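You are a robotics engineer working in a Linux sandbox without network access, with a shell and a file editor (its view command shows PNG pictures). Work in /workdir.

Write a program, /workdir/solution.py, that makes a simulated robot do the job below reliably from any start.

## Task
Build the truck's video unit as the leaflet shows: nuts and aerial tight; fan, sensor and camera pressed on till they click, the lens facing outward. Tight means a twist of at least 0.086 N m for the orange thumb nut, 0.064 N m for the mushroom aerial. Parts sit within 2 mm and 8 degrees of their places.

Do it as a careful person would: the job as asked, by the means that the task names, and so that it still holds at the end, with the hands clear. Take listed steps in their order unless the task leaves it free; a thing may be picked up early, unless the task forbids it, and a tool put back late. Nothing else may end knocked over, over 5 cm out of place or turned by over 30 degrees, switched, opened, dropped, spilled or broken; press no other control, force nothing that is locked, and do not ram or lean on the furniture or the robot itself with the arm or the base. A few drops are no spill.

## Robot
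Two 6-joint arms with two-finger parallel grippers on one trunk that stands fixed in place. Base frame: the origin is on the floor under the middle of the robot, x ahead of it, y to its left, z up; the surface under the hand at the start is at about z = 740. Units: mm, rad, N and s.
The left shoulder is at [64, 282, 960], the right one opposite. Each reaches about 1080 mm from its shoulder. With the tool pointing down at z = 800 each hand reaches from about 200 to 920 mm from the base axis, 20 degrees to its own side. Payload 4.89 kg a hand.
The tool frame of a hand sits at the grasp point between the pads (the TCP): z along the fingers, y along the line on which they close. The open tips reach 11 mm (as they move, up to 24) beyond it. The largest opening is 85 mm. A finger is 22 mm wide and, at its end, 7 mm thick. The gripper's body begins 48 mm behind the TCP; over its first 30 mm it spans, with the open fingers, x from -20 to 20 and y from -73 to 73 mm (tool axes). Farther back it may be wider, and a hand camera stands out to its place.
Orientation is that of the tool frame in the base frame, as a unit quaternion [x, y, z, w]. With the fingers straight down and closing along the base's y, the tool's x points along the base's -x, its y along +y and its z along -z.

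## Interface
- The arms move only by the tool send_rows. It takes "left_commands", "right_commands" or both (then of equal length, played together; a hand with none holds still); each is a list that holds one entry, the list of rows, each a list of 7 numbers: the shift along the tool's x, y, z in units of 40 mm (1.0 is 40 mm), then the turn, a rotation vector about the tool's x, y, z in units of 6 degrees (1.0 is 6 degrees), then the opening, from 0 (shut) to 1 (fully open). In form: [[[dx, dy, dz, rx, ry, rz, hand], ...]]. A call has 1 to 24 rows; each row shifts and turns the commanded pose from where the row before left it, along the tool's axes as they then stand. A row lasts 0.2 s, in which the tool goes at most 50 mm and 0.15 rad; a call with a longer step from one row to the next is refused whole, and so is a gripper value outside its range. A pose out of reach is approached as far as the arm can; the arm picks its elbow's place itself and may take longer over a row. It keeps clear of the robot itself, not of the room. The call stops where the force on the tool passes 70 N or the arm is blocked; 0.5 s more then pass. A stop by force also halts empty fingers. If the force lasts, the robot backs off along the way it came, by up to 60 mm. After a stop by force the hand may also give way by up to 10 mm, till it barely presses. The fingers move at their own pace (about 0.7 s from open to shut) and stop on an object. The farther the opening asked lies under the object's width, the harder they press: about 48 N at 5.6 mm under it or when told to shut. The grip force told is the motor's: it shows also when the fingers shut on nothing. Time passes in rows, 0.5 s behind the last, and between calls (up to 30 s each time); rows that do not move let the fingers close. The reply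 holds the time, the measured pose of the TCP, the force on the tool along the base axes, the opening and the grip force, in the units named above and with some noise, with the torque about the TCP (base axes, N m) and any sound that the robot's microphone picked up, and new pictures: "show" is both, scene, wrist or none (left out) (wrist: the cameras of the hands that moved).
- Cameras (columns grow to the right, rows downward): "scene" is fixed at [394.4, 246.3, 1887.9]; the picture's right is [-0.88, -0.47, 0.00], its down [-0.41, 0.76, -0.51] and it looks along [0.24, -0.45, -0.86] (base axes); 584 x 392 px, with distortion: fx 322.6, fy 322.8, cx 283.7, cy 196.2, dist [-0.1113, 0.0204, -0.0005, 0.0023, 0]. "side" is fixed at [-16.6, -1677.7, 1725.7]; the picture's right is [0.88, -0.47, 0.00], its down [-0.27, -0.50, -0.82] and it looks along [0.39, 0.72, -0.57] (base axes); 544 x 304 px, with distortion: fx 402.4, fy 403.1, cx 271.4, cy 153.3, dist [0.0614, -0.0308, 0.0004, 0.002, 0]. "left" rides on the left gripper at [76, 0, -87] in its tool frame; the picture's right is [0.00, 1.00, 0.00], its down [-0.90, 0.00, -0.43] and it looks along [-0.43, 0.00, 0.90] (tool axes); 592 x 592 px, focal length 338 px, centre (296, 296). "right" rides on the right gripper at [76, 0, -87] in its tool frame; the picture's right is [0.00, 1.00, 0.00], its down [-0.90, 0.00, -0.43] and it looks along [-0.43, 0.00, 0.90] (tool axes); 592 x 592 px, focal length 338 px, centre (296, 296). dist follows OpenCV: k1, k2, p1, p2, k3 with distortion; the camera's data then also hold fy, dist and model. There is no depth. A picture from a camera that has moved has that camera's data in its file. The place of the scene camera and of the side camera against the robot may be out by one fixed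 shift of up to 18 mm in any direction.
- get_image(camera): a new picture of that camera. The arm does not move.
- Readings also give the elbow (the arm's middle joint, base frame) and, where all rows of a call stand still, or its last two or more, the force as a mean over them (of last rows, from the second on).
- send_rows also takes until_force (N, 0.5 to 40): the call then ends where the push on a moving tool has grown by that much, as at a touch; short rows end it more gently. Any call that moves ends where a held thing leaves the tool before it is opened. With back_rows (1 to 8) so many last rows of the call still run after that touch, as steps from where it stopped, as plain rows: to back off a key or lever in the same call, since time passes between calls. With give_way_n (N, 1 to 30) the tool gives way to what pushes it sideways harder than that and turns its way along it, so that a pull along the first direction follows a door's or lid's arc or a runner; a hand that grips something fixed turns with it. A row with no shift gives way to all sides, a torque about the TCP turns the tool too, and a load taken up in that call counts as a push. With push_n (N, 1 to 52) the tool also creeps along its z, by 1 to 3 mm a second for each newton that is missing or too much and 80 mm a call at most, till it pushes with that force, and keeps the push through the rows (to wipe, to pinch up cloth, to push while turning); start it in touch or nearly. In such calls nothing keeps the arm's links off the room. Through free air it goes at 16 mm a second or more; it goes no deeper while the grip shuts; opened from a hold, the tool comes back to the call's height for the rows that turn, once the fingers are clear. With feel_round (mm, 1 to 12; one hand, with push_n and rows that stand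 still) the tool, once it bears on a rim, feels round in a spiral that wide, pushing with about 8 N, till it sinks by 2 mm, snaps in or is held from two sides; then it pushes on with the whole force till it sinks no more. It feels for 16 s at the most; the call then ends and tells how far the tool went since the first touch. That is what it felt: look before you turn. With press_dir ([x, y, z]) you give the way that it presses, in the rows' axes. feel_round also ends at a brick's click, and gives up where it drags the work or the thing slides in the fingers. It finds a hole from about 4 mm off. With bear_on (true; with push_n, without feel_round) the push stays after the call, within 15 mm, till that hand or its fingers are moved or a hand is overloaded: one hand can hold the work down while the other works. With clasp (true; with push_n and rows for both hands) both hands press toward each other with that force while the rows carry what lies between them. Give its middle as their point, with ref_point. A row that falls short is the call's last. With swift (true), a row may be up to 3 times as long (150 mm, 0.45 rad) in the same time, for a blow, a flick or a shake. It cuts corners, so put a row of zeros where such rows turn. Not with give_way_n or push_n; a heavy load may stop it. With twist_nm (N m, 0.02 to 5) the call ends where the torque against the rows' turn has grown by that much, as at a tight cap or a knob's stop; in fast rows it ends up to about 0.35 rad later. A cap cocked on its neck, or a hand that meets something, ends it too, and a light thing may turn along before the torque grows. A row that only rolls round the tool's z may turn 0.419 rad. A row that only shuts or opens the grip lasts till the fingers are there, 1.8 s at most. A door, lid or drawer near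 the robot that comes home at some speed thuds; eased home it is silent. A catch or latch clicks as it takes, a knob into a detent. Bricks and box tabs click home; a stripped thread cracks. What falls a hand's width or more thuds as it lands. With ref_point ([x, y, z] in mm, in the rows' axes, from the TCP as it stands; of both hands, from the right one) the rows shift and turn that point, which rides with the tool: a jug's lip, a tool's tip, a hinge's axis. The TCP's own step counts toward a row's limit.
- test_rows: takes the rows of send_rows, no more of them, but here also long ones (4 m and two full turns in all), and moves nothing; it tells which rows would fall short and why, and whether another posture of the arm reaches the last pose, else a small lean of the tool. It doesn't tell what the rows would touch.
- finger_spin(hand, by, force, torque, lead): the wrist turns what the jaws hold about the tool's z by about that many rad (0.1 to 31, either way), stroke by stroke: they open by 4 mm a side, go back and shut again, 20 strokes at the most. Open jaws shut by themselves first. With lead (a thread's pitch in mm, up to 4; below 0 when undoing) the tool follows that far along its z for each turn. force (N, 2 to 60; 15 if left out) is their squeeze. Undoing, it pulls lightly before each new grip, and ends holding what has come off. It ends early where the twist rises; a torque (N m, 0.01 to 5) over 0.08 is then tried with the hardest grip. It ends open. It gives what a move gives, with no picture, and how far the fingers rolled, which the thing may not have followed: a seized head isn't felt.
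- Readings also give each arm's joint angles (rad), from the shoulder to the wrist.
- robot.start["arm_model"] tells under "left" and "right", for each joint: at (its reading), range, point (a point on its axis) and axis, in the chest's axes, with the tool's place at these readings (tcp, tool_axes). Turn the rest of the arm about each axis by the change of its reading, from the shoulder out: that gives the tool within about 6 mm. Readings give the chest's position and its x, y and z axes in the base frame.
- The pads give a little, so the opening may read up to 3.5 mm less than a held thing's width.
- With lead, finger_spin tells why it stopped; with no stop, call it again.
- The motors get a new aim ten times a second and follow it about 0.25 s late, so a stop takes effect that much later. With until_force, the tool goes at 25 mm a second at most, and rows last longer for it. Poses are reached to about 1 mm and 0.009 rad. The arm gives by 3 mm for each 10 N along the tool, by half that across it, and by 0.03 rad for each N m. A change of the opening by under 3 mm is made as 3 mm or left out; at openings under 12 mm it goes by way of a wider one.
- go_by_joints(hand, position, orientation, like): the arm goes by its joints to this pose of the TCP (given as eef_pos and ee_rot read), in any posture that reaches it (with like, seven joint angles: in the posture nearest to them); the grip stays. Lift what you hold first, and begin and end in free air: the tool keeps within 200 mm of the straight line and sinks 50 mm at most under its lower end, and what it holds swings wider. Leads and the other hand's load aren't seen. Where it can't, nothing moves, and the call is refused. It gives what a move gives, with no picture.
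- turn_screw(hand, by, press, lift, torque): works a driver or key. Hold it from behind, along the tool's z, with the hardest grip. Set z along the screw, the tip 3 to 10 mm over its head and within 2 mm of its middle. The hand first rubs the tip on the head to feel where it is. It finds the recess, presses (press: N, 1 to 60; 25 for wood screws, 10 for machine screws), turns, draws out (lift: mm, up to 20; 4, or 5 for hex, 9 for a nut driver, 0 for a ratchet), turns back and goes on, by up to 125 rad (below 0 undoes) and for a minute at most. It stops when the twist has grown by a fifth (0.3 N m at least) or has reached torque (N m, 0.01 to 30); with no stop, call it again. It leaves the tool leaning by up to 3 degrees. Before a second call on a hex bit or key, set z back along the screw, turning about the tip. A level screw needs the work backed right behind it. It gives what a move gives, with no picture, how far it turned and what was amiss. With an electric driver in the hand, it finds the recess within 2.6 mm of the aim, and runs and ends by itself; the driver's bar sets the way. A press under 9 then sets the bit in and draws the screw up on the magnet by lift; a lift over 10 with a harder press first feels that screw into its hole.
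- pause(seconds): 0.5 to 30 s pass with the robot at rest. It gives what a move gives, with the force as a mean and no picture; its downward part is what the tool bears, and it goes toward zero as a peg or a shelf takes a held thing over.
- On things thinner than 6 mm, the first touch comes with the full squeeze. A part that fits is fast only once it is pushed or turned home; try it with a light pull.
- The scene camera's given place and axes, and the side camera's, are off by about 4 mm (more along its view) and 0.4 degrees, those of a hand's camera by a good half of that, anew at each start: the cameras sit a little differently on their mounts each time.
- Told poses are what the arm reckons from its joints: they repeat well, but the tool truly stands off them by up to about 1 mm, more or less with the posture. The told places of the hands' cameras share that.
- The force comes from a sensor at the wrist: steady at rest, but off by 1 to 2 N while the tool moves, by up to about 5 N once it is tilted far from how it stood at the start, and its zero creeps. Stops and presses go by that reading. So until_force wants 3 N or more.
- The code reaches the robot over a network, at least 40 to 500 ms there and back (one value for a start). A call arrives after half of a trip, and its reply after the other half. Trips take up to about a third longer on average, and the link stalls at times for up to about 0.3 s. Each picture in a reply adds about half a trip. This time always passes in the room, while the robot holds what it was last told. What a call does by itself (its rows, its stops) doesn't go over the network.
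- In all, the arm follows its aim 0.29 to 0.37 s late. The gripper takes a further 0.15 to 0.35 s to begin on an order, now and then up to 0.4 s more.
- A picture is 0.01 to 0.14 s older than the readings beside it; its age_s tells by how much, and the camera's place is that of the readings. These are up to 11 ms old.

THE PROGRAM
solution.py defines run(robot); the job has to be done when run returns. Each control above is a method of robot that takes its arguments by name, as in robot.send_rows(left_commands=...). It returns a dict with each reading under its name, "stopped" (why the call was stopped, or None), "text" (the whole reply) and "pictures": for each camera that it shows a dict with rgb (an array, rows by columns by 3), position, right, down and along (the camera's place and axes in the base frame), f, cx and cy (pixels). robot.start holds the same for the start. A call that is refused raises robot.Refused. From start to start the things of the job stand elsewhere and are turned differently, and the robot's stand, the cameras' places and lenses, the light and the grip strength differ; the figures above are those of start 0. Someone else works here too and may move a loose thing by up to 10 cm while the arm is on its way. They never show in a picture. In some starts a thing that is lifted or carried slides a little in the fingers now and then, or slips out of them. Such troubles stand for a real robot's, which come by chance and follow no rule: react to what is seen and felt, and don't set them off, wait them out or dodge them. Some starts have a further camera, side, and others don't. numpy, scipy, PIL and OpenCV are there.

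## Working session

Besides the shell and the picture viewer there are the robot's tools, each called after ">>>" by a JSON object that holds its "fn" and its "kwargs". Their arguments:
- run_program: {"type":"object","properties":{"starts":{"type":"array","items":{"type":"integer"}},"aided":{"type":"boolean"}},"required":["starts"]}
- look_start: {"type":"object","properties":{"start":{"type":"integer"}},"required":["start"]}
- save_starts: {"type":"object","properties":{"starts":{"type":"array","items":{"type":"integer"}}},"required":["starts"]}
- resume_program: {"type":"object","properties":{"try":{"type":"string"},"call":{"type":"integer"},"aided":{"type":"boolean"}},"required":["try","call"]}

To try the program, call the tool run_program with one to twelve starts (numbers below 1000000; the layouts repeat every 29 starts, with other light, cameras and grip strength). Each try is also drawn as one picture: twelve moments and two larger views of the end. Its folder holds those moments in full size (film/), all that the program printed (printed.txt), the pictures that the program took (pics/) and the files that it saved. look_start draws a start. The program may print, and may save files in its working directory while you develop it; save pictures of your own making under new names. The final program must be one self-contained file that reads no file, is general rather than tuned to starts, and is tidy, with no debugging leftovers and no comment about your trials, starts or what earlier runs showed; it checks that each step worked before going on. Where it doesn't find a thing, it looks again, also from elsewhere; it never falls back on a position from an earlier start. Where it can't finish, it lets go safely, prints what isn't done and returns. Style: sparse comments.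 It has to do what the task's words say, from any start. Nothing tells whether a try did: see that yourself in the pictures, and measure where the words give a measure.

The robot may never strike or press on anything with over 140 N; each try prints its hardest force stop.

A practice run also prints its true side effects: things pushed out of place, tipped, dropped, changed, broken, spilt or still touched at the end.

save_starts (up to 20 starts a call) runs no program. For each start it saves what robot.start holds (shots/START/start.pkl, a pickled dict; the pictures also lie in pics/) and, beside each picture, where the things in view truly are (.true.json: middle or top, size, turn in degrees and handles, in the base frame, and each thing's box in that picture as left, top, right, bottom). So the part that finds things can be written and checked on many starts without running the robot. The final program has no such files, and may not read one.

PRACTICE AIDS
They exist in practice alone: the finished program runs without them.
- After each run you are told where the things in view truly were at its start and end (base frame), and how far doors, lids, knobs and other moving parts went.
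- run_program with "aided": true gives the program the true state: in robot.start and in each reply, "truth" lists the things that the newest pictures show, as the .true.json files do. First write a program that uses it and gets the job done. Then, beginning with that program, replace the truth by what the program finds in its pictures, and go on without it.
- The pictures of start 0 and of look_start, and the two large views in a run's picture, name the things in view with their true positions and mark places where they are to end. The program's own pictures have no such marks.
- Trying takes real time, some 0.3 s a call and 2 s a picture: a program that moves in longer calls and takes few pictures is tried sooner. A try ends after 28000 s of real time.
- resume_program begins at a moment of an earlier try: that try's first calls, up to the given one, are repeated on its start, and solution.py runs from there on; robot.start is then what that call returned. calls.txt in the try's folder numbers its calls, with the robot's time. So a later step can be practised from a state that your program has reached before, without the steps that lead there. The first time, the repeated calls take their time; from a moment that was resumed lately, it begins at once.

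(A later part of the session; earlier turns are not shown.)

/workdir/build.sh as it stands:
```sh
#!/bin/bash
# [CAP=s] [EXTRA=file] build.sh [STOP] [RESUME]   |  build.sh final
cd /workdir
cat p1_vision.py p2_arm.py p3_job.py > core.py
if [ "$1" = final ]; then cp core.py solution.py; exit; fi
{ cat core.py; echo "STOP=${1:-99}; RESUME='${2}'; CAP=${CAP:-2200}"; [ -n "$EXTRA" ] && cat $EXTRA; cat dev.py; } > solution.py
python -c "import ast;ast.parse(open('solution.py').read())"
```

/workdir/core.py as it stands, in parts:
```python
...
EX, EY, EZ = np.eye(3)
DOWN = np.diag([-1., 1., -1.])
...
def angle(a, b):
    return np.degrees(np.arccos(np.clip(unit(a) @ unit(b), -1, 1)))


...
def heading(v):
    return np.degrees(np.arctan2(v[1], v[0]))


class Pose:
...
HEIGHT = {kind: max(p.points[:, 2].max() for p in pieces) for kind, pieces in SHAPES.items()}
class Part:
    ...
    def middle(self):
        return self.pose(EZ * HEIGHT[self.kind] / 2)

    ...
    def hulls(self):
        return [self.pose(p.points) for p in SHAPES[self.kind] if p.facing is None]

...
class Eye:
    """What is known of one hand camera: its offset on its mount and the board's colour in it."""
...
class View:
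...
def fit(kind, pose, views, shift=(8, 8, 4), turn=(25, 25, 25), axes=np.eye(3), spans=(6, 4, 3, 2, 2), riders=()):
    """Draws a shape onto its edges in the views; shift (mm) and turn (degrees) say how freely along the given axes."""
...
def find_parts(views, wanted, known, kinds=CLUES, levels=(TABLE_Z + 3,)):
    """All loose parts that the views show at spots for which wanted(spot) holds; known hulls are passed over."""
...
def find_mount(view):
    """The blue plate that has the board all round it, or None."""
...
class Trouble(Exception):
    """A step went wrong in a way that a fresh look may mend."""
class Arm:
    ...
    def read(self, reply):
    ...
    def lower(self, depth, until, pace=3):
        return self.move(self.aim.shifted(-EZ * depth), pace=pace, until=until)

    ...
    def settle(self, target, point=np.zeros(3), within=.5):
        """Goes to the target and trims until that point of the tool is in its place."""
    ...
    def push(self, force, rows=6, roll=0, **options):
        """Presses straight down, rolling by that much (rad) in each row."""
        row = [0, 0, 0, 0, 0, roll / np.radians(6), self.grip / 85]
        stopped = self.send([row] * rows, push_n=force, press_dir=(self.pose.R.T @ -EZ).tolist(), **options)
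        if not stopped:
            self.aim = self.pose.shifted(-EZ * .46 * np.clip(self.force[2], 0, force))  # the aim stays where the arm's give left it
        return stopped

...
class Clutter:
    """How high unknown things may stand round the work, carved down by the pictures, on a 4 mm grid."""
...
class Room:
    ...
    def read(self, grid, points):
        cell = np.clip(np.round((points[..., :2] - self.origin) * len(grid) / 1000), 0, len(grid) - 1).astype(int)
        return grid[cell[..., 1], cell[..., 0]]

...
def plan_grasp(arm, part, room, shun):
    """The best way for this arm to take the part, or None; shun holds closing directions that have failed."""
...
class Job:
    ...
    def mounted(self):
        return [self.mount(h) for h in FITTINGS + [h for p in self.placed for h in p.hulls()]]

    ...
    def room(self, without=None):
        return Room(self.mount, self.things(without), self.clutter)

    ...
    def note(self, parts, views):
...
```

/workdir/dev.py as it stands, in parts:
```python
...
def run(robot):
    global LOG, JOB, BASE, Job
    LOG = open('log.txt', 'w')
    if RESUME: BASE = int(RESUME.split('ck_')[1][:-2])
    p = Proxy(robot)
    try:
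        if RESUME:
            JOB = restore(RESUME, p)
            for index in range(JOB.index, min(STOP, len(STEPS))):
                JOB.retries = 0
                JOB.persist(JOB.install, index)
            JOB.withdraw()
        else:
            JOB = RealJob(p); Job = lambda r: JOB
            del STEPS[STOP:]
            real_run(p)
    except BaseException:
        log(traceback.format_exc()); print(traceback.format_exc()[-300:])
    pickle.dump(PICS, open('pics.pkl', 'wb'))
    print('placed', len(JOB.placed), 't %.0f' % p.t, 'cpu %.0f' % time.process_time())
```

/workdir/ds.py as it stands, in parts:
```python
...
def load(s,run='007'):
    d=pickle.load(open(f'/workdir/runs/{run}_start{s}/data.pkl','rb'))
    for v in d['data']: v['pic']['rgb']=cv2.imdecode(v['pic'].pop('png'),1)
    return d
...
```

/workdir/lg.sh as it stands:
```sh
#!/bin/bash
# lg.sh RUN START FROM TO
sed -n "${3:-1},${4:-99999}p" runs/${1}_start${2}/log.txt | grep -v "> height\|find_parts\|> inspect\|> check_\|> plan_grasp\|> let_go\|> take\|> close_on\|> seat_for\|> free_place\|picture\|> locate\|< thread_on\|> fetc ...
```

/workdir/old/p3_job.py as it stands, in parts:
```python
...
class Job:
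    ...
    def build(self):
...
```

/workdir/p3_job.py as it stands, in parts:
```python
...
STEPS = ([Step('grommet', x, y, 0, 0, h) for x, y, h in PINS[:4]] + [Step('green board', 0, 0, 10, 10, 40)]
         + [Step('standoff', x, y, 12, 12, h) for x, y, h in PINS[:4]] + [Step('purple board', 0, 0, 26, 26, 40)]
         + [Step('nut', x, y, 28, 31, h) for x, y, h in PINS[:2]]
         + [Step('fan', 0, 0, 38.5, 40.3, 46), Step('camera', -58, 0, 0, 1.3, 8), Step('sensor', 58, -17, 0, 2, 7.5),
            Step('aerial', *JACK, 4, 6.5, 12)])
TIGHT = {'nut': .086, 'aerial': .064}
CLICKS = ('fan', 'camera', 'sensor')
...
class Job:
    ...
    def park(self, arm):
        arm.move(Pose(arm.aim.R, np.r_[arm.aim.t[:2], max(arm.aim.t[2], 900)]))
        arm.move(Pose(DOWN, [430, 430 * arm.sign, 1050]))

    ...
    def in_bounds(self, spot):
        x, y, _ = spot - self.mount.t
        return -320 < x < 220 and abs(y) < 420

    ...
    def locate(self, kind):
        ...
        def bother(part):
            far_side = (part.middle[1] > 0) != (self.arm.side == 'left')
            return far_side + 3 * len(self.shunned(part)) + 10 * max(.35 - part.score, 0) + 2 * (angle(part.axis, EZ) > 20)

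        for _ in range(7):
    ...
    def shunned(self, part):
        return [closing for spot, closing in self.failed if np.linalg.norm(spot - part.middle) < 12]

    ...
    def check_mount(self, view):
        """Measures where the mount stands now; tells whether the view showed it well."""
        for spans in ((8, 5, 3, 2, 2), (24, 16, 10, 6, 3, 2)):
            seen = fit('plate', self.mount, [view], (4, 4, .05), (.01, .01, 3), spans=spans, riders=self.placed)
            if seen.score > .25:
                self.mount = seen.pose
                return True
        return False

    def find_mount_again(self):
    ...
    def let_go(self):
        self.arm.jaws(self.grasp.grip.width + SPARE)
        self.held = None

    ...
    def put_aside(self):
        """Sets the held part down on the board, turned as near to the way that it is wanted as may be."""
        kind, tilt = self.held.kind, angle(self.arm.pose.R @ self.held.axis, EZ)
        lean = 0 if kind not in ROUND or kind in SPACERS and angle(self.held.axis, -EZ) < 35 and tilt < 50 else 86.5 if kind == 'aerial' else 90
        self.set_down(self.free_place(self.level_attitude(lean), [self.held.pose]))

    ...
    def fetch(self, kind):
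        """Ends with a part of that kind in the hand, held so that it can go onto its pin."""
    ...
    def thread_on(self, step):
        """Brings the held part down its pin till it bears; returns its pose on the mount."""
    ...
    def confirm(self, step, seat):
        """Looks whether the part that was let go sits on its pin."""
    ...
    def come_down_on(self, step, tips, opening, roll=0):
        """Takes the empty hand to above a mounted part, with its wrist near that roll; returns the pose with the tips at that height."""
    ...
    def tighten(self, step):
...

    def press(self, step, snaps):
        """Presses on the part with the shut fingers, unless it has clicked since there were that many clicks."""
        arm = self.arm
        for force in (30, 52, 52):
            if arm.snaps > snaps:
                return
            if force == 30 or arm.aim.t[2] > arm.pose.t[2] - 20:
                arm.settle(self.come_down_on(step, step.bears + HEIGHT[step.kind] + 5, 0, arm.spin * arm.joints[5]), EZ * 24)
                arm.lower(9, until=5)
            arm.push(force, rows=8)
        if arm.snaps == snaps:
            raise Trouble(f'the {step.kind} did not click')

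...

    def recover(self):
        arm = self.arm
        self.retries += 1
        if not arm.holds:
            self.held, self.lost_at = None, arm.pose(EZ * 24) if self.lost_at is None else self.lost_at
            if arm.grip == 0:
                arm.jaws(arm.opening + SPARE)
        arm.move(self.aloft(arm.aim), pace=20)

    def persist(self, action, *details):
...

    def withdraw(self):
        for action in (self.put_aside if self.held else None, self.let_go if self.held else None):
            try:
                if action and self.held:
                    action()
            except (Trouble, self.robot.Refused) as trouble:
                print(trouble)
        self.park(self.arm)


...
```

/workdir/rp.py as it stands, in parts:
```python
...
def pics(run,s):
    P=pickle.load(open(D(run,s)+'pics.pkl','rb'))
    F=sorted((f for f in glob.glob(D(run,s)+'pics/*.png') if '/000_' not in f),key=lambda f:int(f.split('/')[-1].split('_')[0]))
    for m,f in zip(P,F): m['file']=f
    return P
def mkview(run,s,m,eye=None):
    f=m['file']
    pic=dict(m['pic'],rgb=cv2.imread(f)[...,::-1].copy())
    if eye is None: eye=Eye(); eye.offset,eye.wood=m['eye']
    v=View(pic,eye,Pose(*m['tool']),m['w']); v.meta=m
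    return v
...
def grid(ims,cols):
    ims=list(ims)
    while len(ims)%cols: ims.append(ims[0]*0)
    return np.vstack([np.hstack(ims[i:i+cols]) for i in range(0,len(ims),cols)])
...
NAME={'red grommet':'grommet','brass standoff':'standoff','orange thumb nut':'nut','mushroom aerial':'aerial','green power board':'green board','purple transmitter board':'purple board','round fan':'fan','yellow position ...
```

```bash
cd /workdir; cat > t.py <<'E'
from rp import *
import time,sys,json
class R: pass
def job_for(s,run='010'):
    r=R(); r.start=pickle.load(open(f'shots/{s%29}/start.pkl','rb')); r.start.setdefault('text','')
    j=Job(r); P=pics(run,s)
    return j,P
for s in map(int,sys.argv[1:]):
    j,P=job_for(s)
    pre=[m for m in P if 'install' not in m['ctx']]
    print(s,[(m['side'][0],m['ctx'][-1:] and m['ctx'][-1][:3]) for m in pre])
    after=[m for m in P if 'install' in m['ctx']][0]
    j.mount=Pose(*after['mount']); j.clutter=Clutter(j.mount.t)
    t0=time.process_time()
    for side in('right','left'):
        ms=[m for m in pre if m['side']==side][-9:]
        eye=Eye(); eye.offset,eye.wood=ms[-1]['eye']
        vs=[mkview('010',s,m,eye) for m in ms]
        vs=[vs[2]]+vs[5:]
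        j.note(find_parts(vs,j.in_bounds,j.mounted()),vs)
    print('cpu',time.process_time()-t0, sorted((p.kind,round(p.score,2),p.flat) for p in j.loose))
    im=cv2.applyColorMap(np.uint8(j.clutter.heights*2.5),cv2.COLORMAP_JET); im=cv2.resize(im,None,fx=4,fy=4,interpolation=cv2.INTER_NEAREST)
    for p in j.loose:
        t0=time.process_time()
        j.arm=j.arms['left' if p.middle[1]>0 else 'right']
        g=plan_grasp(j.arm,p,j.room(without=p),[])
        print('  ',p.kind,np.round(p.middle-j.mount.t),'tilt %.0f'%angle(p.axis,EZ),None if g is None else 'z%s h%.0f cost %.1f risk %.1f'%(g.pose.R[:,2],heading(g.pose.R[:,0]),g.cost,g.risk),'%.1fs'%(time.process_time()-t0)) if g is None or g.cost>5 or g.risk>.5 else 0
        for h in p.hulls(): cv2.polylines(im,[cv2.convexHull(np.int32(h[:,:2]-j.clutter.origin))],True,(255,255,255),1)
    print('last plan',time.process_time()-t0)
    cv2.imwrite(f'v/c{s}.png',im[::2,::2])
ims=[cv2.imread(f'v/c{s}.png') for s in sys.argv[1:]]
cv2.imwrite('v/a.png',grid(ims,3))
E
python t.py 13 21 26
```

```text
13 [('r', []), ('r', 'get'), ('r', 'get'), ('r', 'get'), ('r', 'get'), ('r', 'get'), ('r', 'get'), ('r', 'get'), ('r', 'get'), ('r', 'get'), ('l', 'get'), ('l', 'get'), ('l', 'get'), ('l', 'get'), ('l', 'get'), ('l', 'get'), ('l', 'get'), ('l', 'get'), ('l', 'get')]
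cpu 6.542817985999999 [('aerial', np.float64(0.29), False), ('camera', np.float64(0.29), True), ('fan', np.float64(0.45), True), ('green board', np.float64(0.35), True), ('grommet', np.float64(0.49), True), ('grommet', np.float64(0.49), True), ('grommet', np.float64(0.5), True), ('grommet', np.float64(0.53), True), ('nut', np.float64(0.38), True), ('nut', np.float64(0.47), True), ('purple board', np.float64(0.36), True), ('sensor', np.float64(0.41), False), ('standoff', np.float64(0.26), False), ('standoff', np.float64(0.27), True), ('standoff', np.float64(0.31), True), ('standoff', np.float64(0.33), True), ('standoff', np.float64(0.37), True)]
   aerial [ 105. -196.   -5.] tilt 89 z[-0.15  0.04 -0.99] h-166 cost 10.9 risk 0.0 0.2s
   nut [ 12. -99.   3.] tilt 90 z[-0.03  0.13 -0.99] h-167 cost 7.5 risk 0.0 0.1s
   standoff [ 125. -121.   -4.] tilt 0 z[-0. -0. -1.] h-177 cost 10.1 risk 0.0 0.3s
   standoff [ 217. -156.   -3.] tilt 77 z[ 0.14  0.13 -0.98] h132 cost 23.2 risk 21.2 0.1s
   sensor [-115. -159.    2.] tilt 24 z[ 0.41  0.   -0.91] h-4 cost 10.8 risk 5.1 0.3s
   standoff [ 124. -248.   -4.] tilt 0 z[ 0. -0. -1.] h155 cost 9.7 risk 7.2 0.3s
last plan 0.30777269700000076
21 [('r', []), ('r', 'get'), ('r', 'get'), ('r', 'get'), ('r', 'get'), ('r', 'get'), ('r', 'get'), ('r', 'get'), ('r', 'get'), ('r', 'get'), ('l', 'get'), ('l', 'get'), ('l', 'get'), ('l', 'get'), ('l', 'get'), ('l', 'get'), ('l', 'get'), ('l', 'get'), ('l', 'get')]
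cpu 5.6541275760000005 [('aerial', np.float64(0.35), True), ('camera', np.float64(0.21), False), ('camera', np.float64(0.28), True), ('fan', np.float64(0.37), False), ('green board', np.float64(0.39), True), ('grommet', np.float64(0.47), True), ('grommet', np.float64(0.52), True), ('grommet', np.float64(0.56), True), ('grommet', np.float64(0.57), True), ('nut', np.float64(0.45), True), ('nut', np.float64(0.47), True), ('purple board', np.float64(0.37), True), ('sensor', np.float64(0.31), True), ('standoff', np.float64(0.21), True), ('standoff', np.float64(0.24), False), ('standoff', np.float64(0.24), True), ('standoff', np.float64(0.3), False), ('standoff', np.float64(0.4), True), ('standoff', np.float64(0.42), True)]
   fan [-126.  187.   -1.] tilt 13 z[ 0.21 -0.07 -0.97] h-37 cost 6.6 risk 2.6 0.3s
   grommet [-64. 265.  -6.] tilt 0 z[ 0.  0. -1.] h-91 cost 14.4 risk 8.9 0.2s
   standoff [ 207. -173.   -2.] tilt 76 z[ 0.26  0.22 -0.94] h130 cost 16.2 risk 12.3 0.1s
   aerial [ -45. -201.    5.] tilt 86 z[ 0.01 -0.12 -0.99] h-174 cost 6.9 risk 0.0 0.2s
   camera [ 204. -374.   12.] tilt 79 z[ 0.32 -0.35 -0.88] h146 cost 42.8 risk 38.8 0.0s
   nut [  84. -220.    3.] tilt 90 z[-0.02 -0.17 -0.99] h174 cost 6.6 risk 0.0 0.1s
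   standoff [ 119. -258.   -6.] tilt 90 z[ 0.08 -0.12 -0.99] h108 cost 13.6 risk 5.7 0.1s
   standoff [214. -26.  -4.] tilt 102 z[ 0.54  0.31 -0.79] h-145 cost 33.9 risk 15.8 0.2s
last plan 0.1624704620000017
26 [('r', []), ('r', 'get'), ('r', 'get'), ('r', 'get'), ('r', 'get'), ('r', 'get'), ('r', 'get'), ('r', 'get'), ('r', 'get'), ('r', 'get'), ('l', 'get'), ('l', 'get'), ('l', 'get'), ('l', 'get'), ('l', 'get'), ('l', 'get'), ('l', 'get'), ('l', 'get'), ('l', 'get')]
cpu 6.251806973000001 [('aerial', np.float64(0.32), True), ('camera', np.float64(0.32), True), ('fan', np.float64(0.35), True), ('green board', np.float64(0.38), True), ('grommet', np.float64(0.5), True), ('grommet', np.float64(0.53), True), ('grommet', np.float64(0.53), True), ('grommet', np.float64(0.56), True), ('nut', np.float64(0.48), True), ('nut', np.float64(0.53), True), ('purple board', np.float64(0.26), True), ('sensor', np.float64(0.31), False), ('standoff', np.float64(0.2), True), ('standoff', np.float64(0.21), True), ('standoff', np.float64(0.29), True), ('standoff', np.float64(0.38), True)]
   sensor [124. -66.  -4.] tilt 8 z[ 0.01  0.1  -0.99] h174 cost 16.1 risk 0.0 0.2s
   nut [-73. 154.   3.] tilt 90 z[-0.08 -0.24 -0.97] h-52 cost 12.8 risk 0.0 0.1s
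   grommet [132. 212.  -6.] tilt 0 z[-0. -0. -1.] h163 cost 2.4 risk 0.8 0.3s
   standoff [-92. 264.  -6.] tilt 90 z[-0.08 -0.01 -1.  ] h94 cost 11.5 risk 7.9 0.1s
last plan 0.340353382
```

View /workdir/v/a.png

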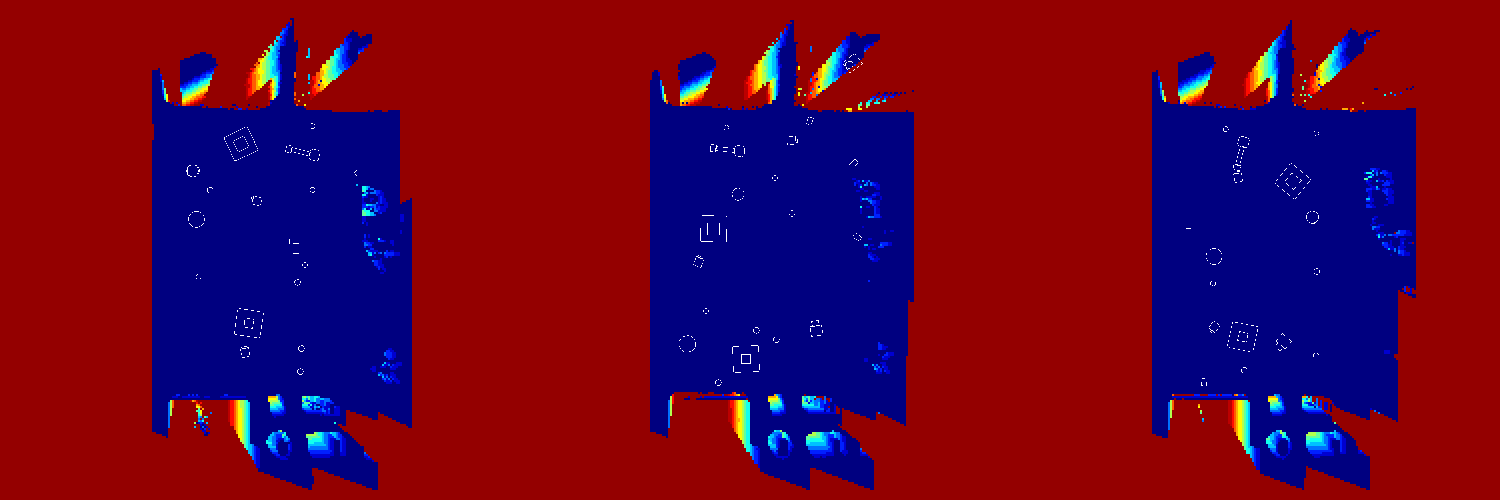

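```bash
cd /workdir; cat > t3.py <<'E'
import json,glob,numpy as np
from rp import NAME
A=[]
for s in range(29):
    T={}
    for f in glob.glob(f'shots/{s}/pics/*.true.json'):
        d=json.load(open(f)); d=d if isinstance(d,list) else d.get('things',d)
        for t in d: T[(t['name'],tuple(t['centre']))]=t
    m=[t for t in T.values() if t['name']=='roof mount'][0]
    for t in T.values():
        if t['name'] in NAME: A.append((s,NAME[t['name']],*(np.array(t['centre'])-m['centre']),t['tilt']))
X=np.array([a[2:] for a in A],float)
print(len(A),X.min(0),X.max(0))
print(np.percentile(X[:,0],[1,5,50,95,99]),np.percentile(X[:,1],[1,5,50,95,99]))
print([a for a in A if a[2]>140 or abs(a[3])>262 or a[2]<-150])
from collections import Counter
for k in NAME.values(): print(k,sorted(Counter(int(round(a[5]/10)*10) for a in A if a[1]==k).items()))
E
python t3.py | sed 's/np.float64//g'
```

```text
Traceback (most recent call last):
  File "/workdir/t3.py", line 9, in <module>
    m=[t for t in T.values() if t['name']=='roof mount'][0]
      ~~~~~~~~~~~~~~~~~~~~~~~~~~~~~~~~~~~~~~~~~~~~~~~~~~^^^
IndexError: list index out of range
```

```bash
cd /workdir; sed -i "s/    m=\[t for t in T.values() if t\['name'\]=='roof mount'\]\[0\]/    m=[t for t in T.values() if t['name']=='roof mount']\n    if not m: continue\n    m=m[0]/" t3.py; python t3.py | sed 's/np.float64//g'
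```

```text
Traceback (most recent call last):
  File "/workdir/t3.py", line 15, in <module>
    print(len(A),X.min(0),X.max(0))
                 ~~~~~^^^
ValueError: zero-size array to reduction operation minimum which has no identity
```

```bash
cd /workdir; ls shots/0 shots/0/pics; head -c 600 $(ls shots/0/pics/*.true.json | head -1)
```

```text
shots/0:
pics
start.pkl

shots/0/pics:
000_left.json
000_left.png
000_left.true.json
000_right.json
000_right.png
000_right.true.json
000_scene.json
000_scene.png
000_scene.true.json
000_side.json
000_side.png
000_side.true.json
{"time_s": 0.0, "things": [{"name": "red grommet", "centre": [583.0, 67.0, 745.0], "size": [12.0, 11.0, 10.0], "yaw": -33.0, "tilt": 0, "foot_top_z": [740.0, 750.0], "box": [52, 236, 71, 251]}, {"name": "brass standoff", "centre": [617.0, -99.0, 753.0], "size": [10.0, 10.0, 14.0], "yaw": 111.0, "tilt": 0, "foot_top_z": [746.0, 760.0]}, {"name": "red grommet", "centre": [850.0, 45.0, 745.0], "size": [12.0, 11.0, 10.0], "yaw": -93.0, "tilt": 0, "foot_top_z": [740.0, 750.0]}, {"name": "brass standoff", "centre": [739.0, 161.0, 753.0], "size": [10.0, 10.0, 14.0], "yaw": -113.0, "tilt": 0, "foot_to
```

```bash
cd /workdir; python - <<'E'
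import json,glob
print({t['name'] for f in glob.glob('shots/0/pics/*.true.json') for t in json.load(open(f))['things']})
E
sed -i "s/t\['name'\]=='roof mount'/'mount' in t['name']/" t3.py; python t3.py | sed 's/np.float64//g'
```

```text
{'purple transmitter board', 'white camera', 'red grommet', 'round fan', 'yellow position sensor', 'orange thumb nut', 'mushroom aerial', 'brass standoff', 'green power board'}Traceback (most recent call last):
  File "/workdir/t3.py", line 15, in <module>
    print(len(A),X.min(0),X.max(0))
                 ~~~~~^^^
    return umr_minimum(a, axis, None, out, keepdims, initial, where)
ValueError: zero-size array to reduction operation minimum which has no identity
```

```bash
cd /workdir; cat > t3.py <<'E'
import json,glob,numpy as np
from rp import *
A=[]
for s in range(29):
    T={}
    for f in glob.glob(f'shots/{s}/pics/*.true.json'):
        for t in json.load(open(f))['things']: T[(t['name'],tuple(t['centre']))]=t
    st=pickle.load(open(f'shots/{s}/start.pkl','rb'))
    pic=st['pictures']['scene']
    m=None
    for side in('right','left'):
        v=View(st['pictures'][side],Eye(),Pose(DOWN,st[side+'_eef_pos']),85)
        m=m or find_mount(v)
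    if not m: continue
    for t in T.values():
        if t['name'] in NAME: A.append((s,NAME[t['name']],*np.round(np.array(t['centre'])-m.t),t['tilt']))
X=np.array([a[2:] for a in A],float)
print(len(A),X.min(0),X.max(0))
print(np.percentile(X[:,0],[1,5,50,95,99]),np.percentile(X[:,1],[1,5,50,95,99]))
print([a for a in A if a[2]>140 or abs(a[3])>262 or a[2]<-150])
from collections import Counter
for k in NAME.values(): print(k,sorted(Counter(int(round(a[5]/10)*10) for a in A if a[1]==k).items()))
E
python t3.py | sed 's/np.float64//g'
```

```text
378 [-157. -266.   -6.    0.] [167. 275.   9. 100.]
[-135.   -129.15    1.    131.    136.23] [-250.23 -234.15   10.    237.15  259.38]
[(0, 'grommet', (141.0), (-3.0), (-6.0), 0), (0, 'aerial', (167.0), (-67.0), (-2.0), 86), (3, 'grommet', (-88.0), (275.0), (-6.0), 0), (7, 'nut', (108.0), (-265.0), (-3.0), 90), (7, 'aerial', (-157.0), (-160.0), (-2.0), 86), (12, 'nut', (103.0), (265.0), (-3.0), 90), (21, 'standoff', (118.0), (-266.0), (-6.0), 90), (25, 'nut', (-84.0), (270.0), (-3.0), 90), (26, 'standoff', (-93.0), (264.0), (-6.0), 90)]
grommet [(0, 88), (90, 4)]
standoff [(0, 90), (90, 4)]
nut [(60, 1), (90, 46), (100, 1)]
aerial [(80, 6), (90, 18)]
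green board [(0, 18), (10, 6)]
purple board [(0, 17), (10, 7)]
fan [(0, 19), (10, 3), (20, 2)]
sensor [(0, 19), (20, 4), (30, 1)]
camera [(0, 21), (10, 1), (20, 2)]
```

```bash
cd /workdir; python - <<'E'
s=open('p3_job.py').read()
def rep(a,b):
    global s
    assert s.count(a)==1,(s.count(a),a)
    s=s.replace(a,b)
rep("return -320 < x < 220 and abs(y) < 420","return -320 < x < 190 and abs(y) < 400")
rep("""            return far_side + 3 * len(self.shunned(part)) + 10 * max(.35 - part.score, 0) + 2 * (angle(part.axis, EZ) > 20)
""","""            doubt = 10 * max(.35 - part.score, 0) + (not part.flat) + max(part.middle[0] - self.mount.t[0] - 150, 0) / 5
            return far_side + doubt + 3 * len(self.shunned(part)) + 2 * (angle(part.axis, EZ) > 20)
""")
rep("""        for spans in ((8, 5, 3, 2, 2), (24, 16, 10, 6, 3, 2)):
            seen = fit('plate', self.mount, [view], (4, 4, .05), (.01, .01, 3), spans=spans, riders=self.placed)
            if seen.score > .25:
                self.mount = seen.pose
                return True
        return False
""","""        seen = max((fit('plate', self.mount, [view], (4, 4, .05), (.01, .01, 3), spans=spans, riders=self.placed)
                    for spans in ((5, 3, 2, 2), (12, 8, 5, 3, 2, 2), (24, 16, 10, 6, 3, 2))), key=lambda p: p.score)
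        if seen.score > .17:
            self.mount = seen.pose
        return seen.score > .17
""")
a=s.index("    def press(self, step, snaps):"); b=s.index("    def recover(self):")
s=s[:a]+'''    def clicked(self):
        return any(arm.snaps for arm in self.arms.values())

    def press(self, step):
        """Presses on the part with the shut fingers till it clicks."""
        arm = self.arm
        arm.settle(self.come_down_on(step, step.bears + HEIGHT[step.kind] + 5, 0, arm.spin * arm.joints[5]), EZ * 24)
        arm.lower(9, until=5)
        for force in (30, 52, 52):
            arm.push(force, rows=8)
            if self.clicked():
                return
        raise Trouble(f'the {step.kind} did not click')

    def install(self, index):
        step = STEPS[index]
        if len(self.placed) > index:
            seat = self.placed.pop().pose
        else:
            if not self.held:
                self.fetch(step.kind)
            seat = self.thread_on(step)
            if step.kind in CLICKS:
                self.arm.push(15)
            self.let_go()
        self.confirm(step, seat)
        if step.kind in TIGHT:
            self.tighten(step)
        elif step.kind in CLICKS and not self.clicked():
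            self.press(step)
        self.placed[-1].pose.t[2] = step.seat

'''+s[b:]
a=s.index("    def withdraw(self):")
s=s[:a]+'''    def build(self, index):
        self.retries = 0
        for arm in self.arms.values():
            arm.snaps = 0
        self.persist(self.install, index)

    def withdraw(self):
        if self.held:
            self.put_aside()
        self.park(self.arm)


def run(robot):
    job, done = Job(robot), 0
    try:
        job.persist(job.locate_mount)
        for side in ('right', 'left'):
            job.persist(job.get_bearings, side)
        while done < len(STEPS):
            job.build(done)
            done += 1
    except Trouble:
        print('Not done:', ', '.join(step.kind for step in STEPS[done:]))
    try:
        job.persist(job.withdraw)
    except Trouble:
        print('The hands are not clear.')
'''
open('p3_job.py','w').write(s)
d=open('dev.py').read()
d=d.replace("""                JOB.retries = 0
                JOB.persist(JOB.install, index)
""","""                JOB.build(index)
""")
open('dev.py','w').write(d)
E
CAP=2000 ./build.sh
```

```text
(no output)
```

>>> {"fn": "run_program", "kwargs": {"starts": [0,13,21,26], "aided": true}}

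```text
start 0: the program ran to its end; ended at 1451 s after 690 calls; force stops 0; side effects: none; picture: runs/011_start0/film.png
truly, at the start (base frame, mm): red grommet middle [583.0, 67.0, 745.0], turned -33.0 degrees; brass standoff middle [617.0, -99.0, 753.0], turned 111.0 degrees; red grommet middle [850.0, 45.0, 745.0], turned -93.0 degrees; brass standoff middle [739.0, 161.0, 753.0], turned -113.0 degrees; red grommet middle [735.0, 232.0, 751.0], turned -102.0 degrees; brass standoff middle [582.0, -37.0, 747.0], turned 39.0 degrees; red grommet middle [683.0, 255.0, 751.0], turned -117.0 degrees; brass standoff middle [756.0, -184.0, 753.0], turned -20.0 degrees; green power board middle [594.0, 195.0, 751.0], turned 1.0 degrees; purple transmitter board middle [803.0, -112.0, 756.0], turned -171.0 degrees; orange thumb nut middle [835.0, 184.0, 750.0], turned 26.0 degrees; orange thumb nut middle [788.0, -170.0, 754.0], turned -3.0 degrees; round fan middle [684.0, 166.0, 751.0], turned 177.0 degrees; white camera middle [723.0, 280.0, 760.0], turned 127.0 degrees; yellow position sensor middle [836.0, 90.0, 750.0], turned 49.0 degrees; mushroom aerial middle [876.0, -19.0, 749.0], turned -171.0 degrees
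truly, at the end (base frame, mm): brass standoff middle [737.0, 40.0, 770.0], turned 42.0 degrees; red grommet middle [696.0, 42.0, 756.0], turned -113.0 degrees; red grommet middle [737.0, 40.0, 756.0], turned -126.0 degrees; brass standoff middle [697.0, 42.0, 770.0], turned -61.0 degrees; green power board middle [717.0, 61.0, 767.0], turned 88.0 degrees; purple transmitter board middle [718.0, 61.0, 787.0], turned 87.0 degrees; orange thumb nut middle [737.0, 40.0, 789.0], turned 128.0 degrees; orange thumb nut middle [699.0, 82.0, 789.0], turned 158.0 degrees; round fan middle [718.0, 61.0, 795.0], turned -127.0 degrees; white camera middle [721.0, 123.0, 765.0], turned -93.0 degrees; yellow position sensor middle [698.0, 3.0, 758.0], turned -64.0 degrees; mushroom aerial middle [731.0, -2.0, 789.0], turned -106.0 degrees; caddy middle [632.0, 417.0, 757.0], turned -90.0 degrees; folded club t-shirt middle [651.0, -328.0, 771.0], turned -89.0 degrees; folded club t-shirt middle [649.0, -336.0, 750.0], turned -91.0 degrees
the purple board did not go onto its pin; trying again
the part slipped out of the fingers; trying again
placed 16 t 1450 cpu 30

start 13: the program ran to its end; ended at 1448 s after 794 calls; force stops 0; side effects: none; picture: runs/011_start13/film.png
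truly, at the start (base frame, mm): red grommet middle [759.0, 119.0, 751.0], turned -51.0 degrees; brass standoff middle [788.0, -66.0, 747.0], turned 142.0 degrees; red grommet middle [584.0, -65.0, 751.0], turned -30.0 degrees; brass standoff middle [774.0, 84.0, 753.0], turned 10.0 degrees; red grommet middle [767.0, 251.0, 751.0], turned -120.0 degrees; brass standoff middle [561.0, 108.0, 753.0], turned -64.0 degrees; red grommet middle [765.0, 297.0, 751.0], turned 96.0 degrees; brass standoff middle [787.0, -194.0, 747.0], turned 155.0 degrees; green power board middle [662.0, 201.0, 752.0], turned 8.0 degrees; purple transmitter board middle [644.0, -158.0, 756.0], turned -115.0 degrees; orange thumb nut middle [676.0, -44.0, 754.0], turned 103.0 degrees; orange thumb nut middle [655.0, 258.0, 754.0], turned 167.0 degrees; round fan middle [555.0, -7.0, 751.0], turned -55.0 degrees; white camera middle [750.0, 47.0, 760.0], turned 88.0 degrees; yellow position sensor middle [548.0, -104.0, 751.0], turned -3.0 degrees; mushroom aerial middle [764.0, -136.0, 752.0], turned -78.0 degrees
truly, at the end (base frame, mm): brass standoff middle [720.0, 70.0, 770.0], turned -139.0 degrees; brass standoff middle [712.0, 31.0, 770.0], turned 72.0 degrees; red grommet middle [720.0, 70.0, 756.0], turned 93.0 degrees; green power board middle [736.0, 47.0, 767.0], turned 169.0 degrees; purple transmitter board middle [736.0, 46.0, 787.0], turned -11.0 degrees; orange thumb nut middle [759.0, 63.0, 789.0], turned -88.0 degrees; orange thumb nut middle [712.0, 31.0, 789.0], turned 137.0 degrees; round fan middle [736.0, 46.0, 795.0], turned 3.0 degrees; white camera middle [674.0, 59.0, 765.0], turned -11.0 degrees; yellow position sensor middle [789.0, 19.0, 758.0], turned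 98.0 degrees; mushroom aerial middle [689.0, 7.0, 759.0], turned -26.0 degrees; caddy middle [582.0, 417.0, 757.0], turned -90.0 degrees; folded club t-shirt middle [601.0, -328.0, 771.0], turned -89.0 degrees; folded club t-shirt middle [599.0, -336.0, 750.0], turned -91.0 degrees; stopwatch middle [721.0, 437.0, 748.0], turned -82.0 degrees; transponder middle [715.0, 360.0, 748.0], turned -102.0 degrees
the hand met something near the standoff; trying again
the aerial does not sit on its pin; trying again
the aerial does not sit on its pin; trying again
the aerial does not sit on its pin; trying again
there is no way to take the aerial; trying again
there is no way to take the aerial; trying again
there is no way to take the aerial; trying again
there is no way to take the aerial
Not done: aerial
placed 15 t 1448 cpu 44

start 21: the program ran to its end; ended at 1319 s after 658 calls; force stops 0; side effects: none; picture: runs/011_start21/film.png
truly, at the start (base frame, mm): red grommet middle [817.0, 234.0, 751.0], turned 155.0 degrees; brass standoff middle [676.0, 176.0, 753.0], turned -16.0 degrees; red grommet middle [701.0, 319.0, 745.0], turned 92.0 degrees; brass standoff middle [815.0, -89.0, 753.0], turned -142.0 degrees; brass standoff middle [717.0, -192.0, 753.0], turned -126.0 degrees; red grommet middle [777.0, 215.0, 751.0], turned -78.0 degrees; brass standoff middle [884.0, -205.0, 745.0], turned 21.0 degrees; green power board middle [756.0, 272.0, 752.0], turned -2.0 degrees; purple transmitter board middle [692.0, 12.0, 756.0], turned -89.0 degrees; orange thumb nut middle [849.0, -167.0, 754.0], turned -97.0 degrees; orange thumb nut middle [663.0, 77.0, 754.0], turned -159.0 degrees; round fan middle [639.0, 242.0, 749.0],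 turned 153.0 degrees; white camera middle [897.0, 212.0, 754.0], turned 81.0 degrees; yellow position sensor middle [741.0, -56.0, 753.0], turned 159.0 degrees; mushroom aerial middle [720.0, -148.0, 755.0], turned 111.0 degrees; folded club t-shirt middle [701.0, -328.0, 771.0], turned -89.0 degrees
truly, at the end (base frame, mm): green power board middle [767.0, 54.0, 767.0], turned 91.0 degrees; purple transmitter board middle [766.0, 54.0, 787.0], turned -90.0 degrees; orange thumb nut middle [747.0, 74.0, 789.0], turned 149.0 degrees; orange thumb nut middle [787.0, 34.0, 789.0], turned -136.0 degrees; round fan middle [766.0, 54.0, 795.0], turned -96.0 degrees; white camera middle [766.0, 117.0, 765.0], turned -90.0 degrees; yellow position sensor middle [750.0, -4.0, 758.0], turned 75.0 degrees; mushroom aerial middle [784.0, -8.0, 789.0], turned -133.0 degrees; caddy middle [682.0, 417.0, 757.0], turned -90.0 degrees; folded club t-shirt middle [701.0, -328.0, 771.0], turned -89.0 degrees; folded club t-shirt middle [699.0, -336.0, 750.0], turned -91.0 degrees
the hand met something near the standoff; trying again
placed 16 t 1319 cpu 28

start 26: the program ran to its end; ended at 1565 s after 913 calls; force stops 0; side effects: none; picture: runs/011_start26/film.png
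truly, at the start (base frame, mm): red grommet middle [653.0, 295.0, 751.0], turned 59.0 degrees; brass standoff middle [573.0, 319.0, 745.0], turned -176.0 degrees; red grommet middle [797.0, 266.0, 745.0], turned 158.0 degrees; brass standoff middle [591.0, 121.0, 753.0], turned 138.0 degrees; red grommet middle [542.0, 17.0, 746.0], turned -91.0 degrees; brass standoff middle [798.0, -177.0, 747.0], turned -154.0 degrees; red grommet middle [798.0, 97.0, 745.0], turned -63.0 degrees; brass standoff middle [618.0, -186.0, 753.0], turned -172.0 degrees; green power board middle [650.0, 228.0, 752.0], turned -79.0 degrees; purple transmitter board middle [750.0, -83.0, 756.0], turned 130.0 degrees; orange thumb nut middle [592.0, 209.0, 754.0], turned 37.0 degrees; orange thumb nut middle [641.0, -92.0, 754.0], turned 172.0 degrees; round fan middle [593.0, 67.0, 751.0], turned 26.0 degrees; white camera middle [729.0, 241.0, 760.0], turned -48.0 degrees; yellow position sensor middle [789.0, -11.0, 747.0], turned -172.0 degrees; mushroom aerial middle [648.0, -137.0, 755.0], turned 180.0 degrees
truly, at the end (base frame, mm): green power board middle [737.0, 60.0, 767.0], turned -6.0 degrees; purple transmitter board middle [736.0, 60.0, 787.0], turned 174.0 degrees; orange thumb nut middle [758.0, 78.0, 789.0], turned 156.0 degrees; orange thumb nut middle [714.0, 43.0, 789.0], turned -137.0 degrees; round fan middle [736.0, 60.0, 795.0], turned 91.0 degrees; white camera middle [673.0, 67.0, 765.0], turned -4.0 degrees; yellow position sensor middle [792.0, 37.0, 758.0], turned 104.0 degrees; mushroom aerial middle [613.0, 3.0, 757.0], turned -149.0 degrees; caddy middle [582.0, 417.0, 757.0], turned -90.0 degrees; folded club t-shirt middle [601.0, -328.0, 771.0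], turned -89.0 degrees; folded club t-shirt middle [599.0, -336.0, 750.0], turned -91.0 degrees; stopwatch middle [721.0, 437.0, 748.0], turned -82.0 degrees; transponder middle [715.0, 360.0, 748.0], turned -102.0 degrees
the part slipped out of the fingers; trying again
the aerial does not sit on its pin; trying again
the aerial does not sit on its pin; trying again
the fingers met something over the aerial; trying again
the aerial does not sit on its pin; trying again
the aerial does not sit on its pin; trying again
the fingers did not get the aerial; trying again
the fingers did not get the aerial
Not done: aerial
the right arm was stopped: stopped in row 2 (right hand): the held thing left the tool; the commanded pose is now the measured one; trying again
placed 16 t 1565 cpu 43
```

View /workdir/runs/011_start13/film.png

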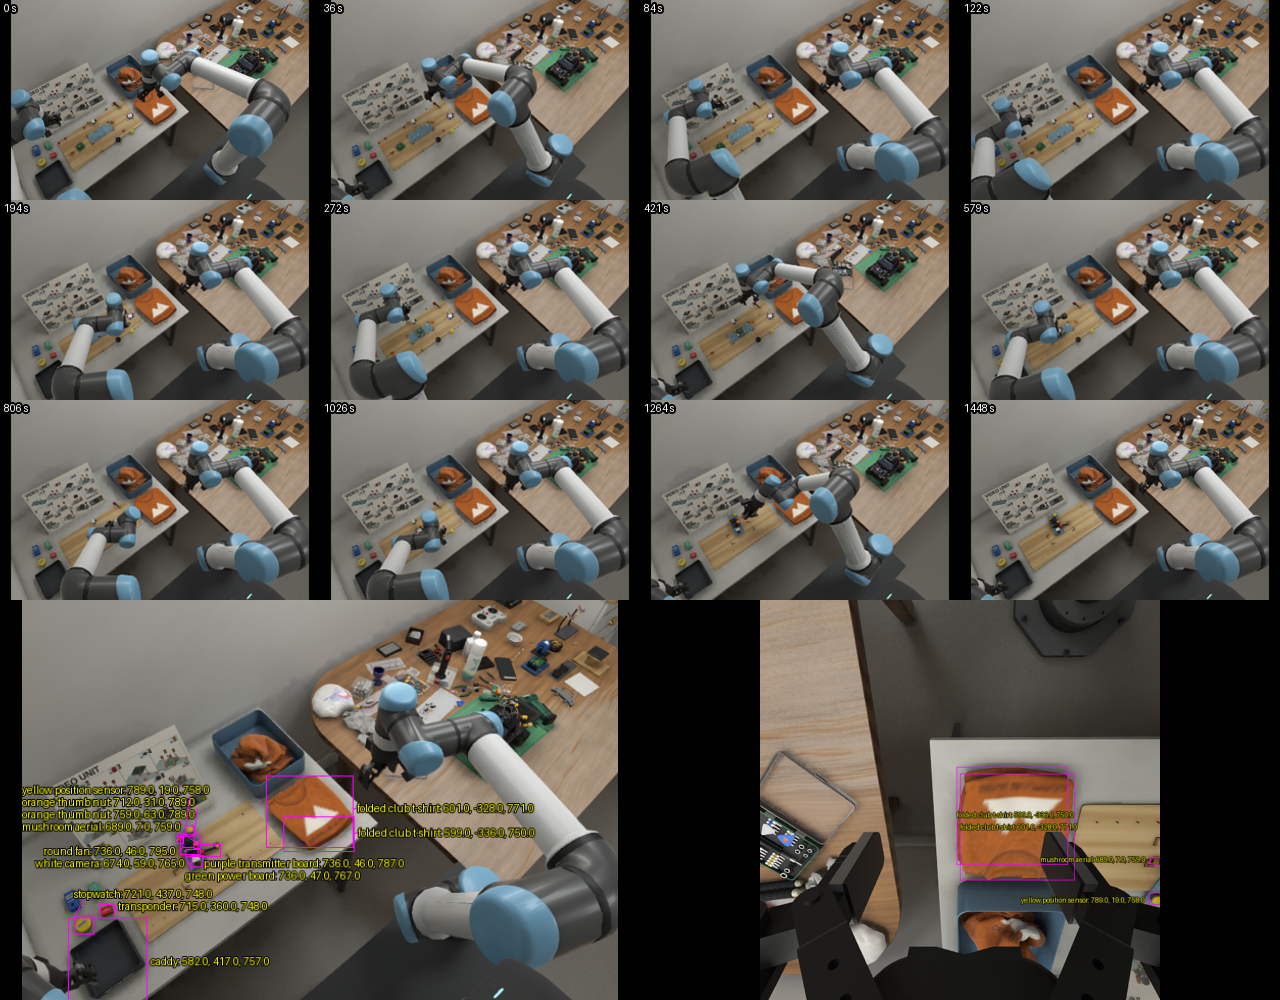

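```bash
cd /workdir; grep -n "CHECKPOINT" runs/011_start13/log.txt | tail -8 | tr '\n' ';'; n=$(grep -n "step 15" runs/011_start13/log.txt | head -1 | cut -d: -f1); ./lg.sh 011 13 $n $((n+135))
```

```text
1106:CHECKPOINT call 564 step 14 t1106 cpu 26;1172:CHECKPOINT call 593 step 15 t1150 cpu 27;1335:CHECKPOINT call 671 step 15 t1285 cpu 30;1423:CHECKPOINT call 711 step 15 t1341 cpu 34;1516:CHECKPOINT call 756 step 15 t1398 cpu 37;1541:CHECKPOINT call 769 step 15 t1414 cpu 40;1559:CHECKPOINT call 776 step 15 t1422 cpu 42;1579:CHECKPOINT call 785 step 15 t1436 cpu 43;CHECKPOINT call 593 step 15 t1150 cpu 27
> install [15]
#594 t1151.5 left=2 -> [653.0, -7.0, 899.1] F[0.2, 0.7, -0.9] w85.3 
#595 t1154.8 left=12 -> [427.4, 430.0, 1046.7] F[0.1, 0.2, -1.1] w85.3 
#596 t1158.2 right=12 -> [834.7, -134.7, 845.5] F[0.2, -0.1, -1.2] w85.3 
#599 t1160.7 right=2 -> [766.6, -105.0, 846.3] F[1.1, 0.3, -0.8] w85.3 
> note 
< note [<aerial 764.9 -136.2 750.2 ax[ 0.98 0.17 -0.02] s0.43 low738.5>]
< inspect [<aerial 764.9 -136.2 750.2 ax[ 0.98 0.17 -0.02] s0.43 low738.5>]
< locate <aerial 764.9 -136.2 750.2 ax[ 0.98 0.17 -0.02] s0.43 low738.5> truth [764.0, -137.0, 752.0] tilt 92 yaw -78.0
< plan_grasp G(P(788.4 -131.3 770.9|z[ 0.01 -0.04 -1. ] h-170) w22 cost6.4 risk0.0)
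#602 t1164.8 right=2 -> [790.2, -131.1, 834.9] F[0.3, 0.2, -0.9] w28.9 
#603 t1165.8 right=1 -> [790.3, -130.7, 792.5] F[0.5, -0.1, -1.0] w28.9 
#604 t1166.8 right=1 -> [789.0, -131.1, 790.5] F[0.8, -0.1, -0.6] w28.9 
#605 t1169.0 right=7 until_force=4 -> [788.9, -131.0, 770.7] F[0.3, -0.3, -0.2] w28.9 
#606 t1170.3 right=1 -> [788.8, -131.0, 770.7] F[0.5, -0.3, -0.2] w21.3 
< close_on <aerial 24.5 -0.0 20.5 ax[-1. 0. 0.02] s0.00 low9.9>
> put_aside []
< free_place P(665.9 -98.0 752.9|z[1. 0. 0.06] h-71)
> set_down [P(665.9 -98.0 752.9|z[1. 0. 0.06] h-71)]
#607 t1171.7 right=3 -> [788.7, -131.1, 842.1] F[0.1, -0.2, -1.3] w21.3 
#608 t1172.9 right=2 -> [723.0, -97.3, 842.1] F[0.2, -0.3, -0.9] w21.3 
< check_hold <aerial 24.0 -0.1 20.5 ax[-1. 0. 0.02] s0.65 low9.8>
#611 t1175.7 right=3 -> [723.6, -97.3, 789.9] F[0.2, -0.2, -0.8] w21.3 
#612 t1177.8 right=7 until_force=3 -> [723.3, -97.4, 776.9] F[-0.2, 0.2, 0.4] w21.3 stopped in row 7 (right hand): TOUCH
#613 t1179.2 right=1 -> [723.3, -97.4, 776.9] F[0.0, 0.0, -0.6] w28.9 
< set_down <aerial 701.0 -97.5 755.0 ax[ 1. -0. 0.06] s1.00 low745.1>
#614 t1180.6 right=3 -> [723.3, -97.8, 833.8] F[0.3, -0.1, -0.8] w28.9 
#615 t1182.3 right=2 -> [769.1, -98.0, 844.9] F[0.5, 0.0, -1.0] w85.3 
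#618 t1184.9 right=2 -> [701.1, -67.8, 845.5] F[0.5, 0.2, -0.6] w85.3 
> note 
< note [<aerial 700.0 -97.1 754.9 ax[ 1. -0. 0.06] s0.43 low745.0>]
< inspect [<aerial 700.0 -97.1 754.9 ax[ 1. -0. 0.06] s0.43 low745.0>]
< locate <aerial 700.0 -97.1 754.9 ax[ 1. -0. 0.06] s0.43 low745.0> truth [699.0, -97.0, 755.0] tilt 86 yaw -94.0
< plan_grasp G(P(724.0 -92.7 774.5|z[-0. -0.24 -0.97] h-1) w22 cost4.3 risk0.0)
#621 t1192.8 right=24 -> [724.5, -92.8, 843.7] F[0.2, -0.2, -0.7] w29.2 
#622 t1193.8 right=1 -> [724.1, -92.4, 800.9] F[0.7, -0.2, -0.4] w29.2 
#623 t1196.3 right=9 until_force=4 -> [724.8, -92.8, 774.0] F[1.0, 0.0, 0.0] w29.2 
#624 t1197.7 right=1 -> [724.8, -92.8, 774.0] F[0.7, 0.0, 0.2] w21.9 
< close_on <aerial -24.8 -0.0 19.6 ax[ 1. 0. -0.06] s0.00 low6.7>
> slant []
< free_place P(643.6 -54.4 752.9|z[ 0.86 -0.5 0.06] h-30)
> set_down [P(643.6 -54.4 752.9|z[ 0.86 -0.5 0.06] h-30)]
#625 t1199.1 right=3 -> [724.2, -92.9, 843.0] F[0.3, -0.2, -0.5] w21.9 
#626 t1201.3 right=6 -> [694.4, -83.8, 837.5] F[0.6, 0.2, -0.8] w21.9 
< check_hold <aerial -24.4 -0.6 19.7 ax[ 1. -0. -0.07] s0.60 low6.7>
#629 t1204.1 right=3 -> [694.0, -84.5, 785.8] F[0.3, 0.2, -0.9] w21.9 
#630 t1206.0 right=7 until_force=3 -> [694.1, -84.4, 775.0] F[0.5, -0.2, 0.1] w21.9 stopped in row 6 (right hand): TOUCH
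#631 t1207.3 right=1 -> [694.1, -84.4, 775.0] F[0.8, 0.0, -0.7] w29.2 
< set_down <aerial 673.2 -71.8 755.0 ax[ 0.87 -0.5 0.06] s1.00 low745.2>
#632 t1208.3 right=1 -> [693.9, -84.4, 778.1] F[0.6, -0.2, -0.8] w29.2 
#633 t1210.1 right=5 -> [700.8, -87.7, 775.6] F[1.8, -0.4, -1.7] w29.2 
#634 t1211.0 right=1 until_force=4 -> [700.6, -87.5, 772.4] F[1.8, -0.4, -1.1] w29.2 
#635 t1212.6 right=1 -> [700.7, -87.5, 772.6] F[1.7, -0.5, -1.0] w21.3 
< close_on <aerial -14.7 0.0 33.1 ax[ 0.76 -0. -0.65] s0.00 low5.3>
> thread_on [Step('aerial', 62, 17, 4, 6.5, 12)]
< seat_for [P(62.0 17.0 6.5|z[0. 0. 1.] h180), 0]
#636 t1214.0 right=3 -> [701.3, -88.1, 835.7] F[1.6, 0.0, -1.8] w21.3 
#637 t1219.8 right=24 -> [673.5, -62.6, 864.4] F[1.0, 0.6, -1.1] w21.3 
#638 t1222.5 right=9 -> [663.7, -52.1, 874.9] F[1.0, 0.7, -1.6] w21.3 
< check_hold <aerial -13.3 0.3 33.2 ax[ 0.73 0.01 -0.69] s0.36 low4.5>
< check_mount P(665.6 52.7 750.0|z[-0. -0. 1.] h-90) yaw -90.24 True
#641 t1225.9 right=1 -> [681.7, -25.8, 874.5] F[0.1, 0.9, -1.2] w21.3 
#642 t1227.7 right=1 -> [681.4, -24.3, 836.5] F[0.6, 0.6, -0.9] w21.3 
#643 t1229.7 right=6 until_force=8 -> [682.2, -24.8, 826.1] F[-0.4, 0.0, 4.1] w21.3 
< height 10.23
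< height 10.23
< height 10.23
#644 t1231.4 right=5 push_n=12 -> [682.3, -25.0, 826.0] F[-1.5, 1.1, 11.1] w21.3 T[0.07, 0.23, 0.16] 
< height 10.17
< height 10.17
#645 t1248.4 right=2 push_n=8 feel_round=4 -> [682.1, -25.3, 826.1] F[2.4, 2.0, 5.7] w21.3 T[0.07, 0.02, 0.05] the right tool went since the first touch: [-0.2, -0.3, 0.1]
< height 10.22
< seat_for [P(62.0 17.0 6.5|z[0. 0. 1.] h170), 0]
#646 t1249.8 right=3 -> [681.9, -25.0, 873.1] F[0.1, 0.4, -2.7] w21.3 
#647 t1251.0 right=2 -> [646.3, -43.1, 873.6] F[0.4, 0.6, -2.9] w21.3 
< check_hold <aerial -12.6 0.2 33.2 ax[ 0.71 0.01 -0.7 ] s0.27 low4.3>
< check_mount P(665.6 52.7 750.0|z[-0. -0. 1.] h-90) yaw -90.24 False
> find_mount_again []
#650 t1253.6 right=1 -> [646.3, -42.9, 873.6] F[0.3, 0.7, -2.5] w21.3 
#651 t1258.0 right=18 -> [684.6, 53.4, 979.0] F[0.2, -0.4, -1.5] w21.3 heard: thud
< check_mount P(665.6 52.7 750.0|z[-0. -0. 1.] h-90) yaw -90.24 False
#654 t1264.0 right=18 -> [678.5, -24.1, 873.3] F[-0.1, 0.9, -1.0] w21.3 
#655 t1264.9 right=1 -> [678.1, -24.1, 835.0] F[0.2, 0.8, -0.4] w21.3 
#656 t1265.9 right=1 -> [679.0, -23.3, 834.9] F[0.3, 0.7, -0.3] w21.3 
#657 t1266.9 right=1 -> [679.7, -24.0, 836.1] F[-0.1, 0.7, -0.7] w21.3 
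#658 t1268.8 right=6 until_force=8 -> [679.5, -24.0, 824.4] F[0.1, 0.8, -0.9] w21.3 
< height 8.59
< height 8.59
#659 t1270.0 right=2 until_force=8 -> [679.5, -24.0, 819.9] F[0.2, 0.6, -0.5] w21.3 
< height 4.09
< height 4.09
< height 4.09
```

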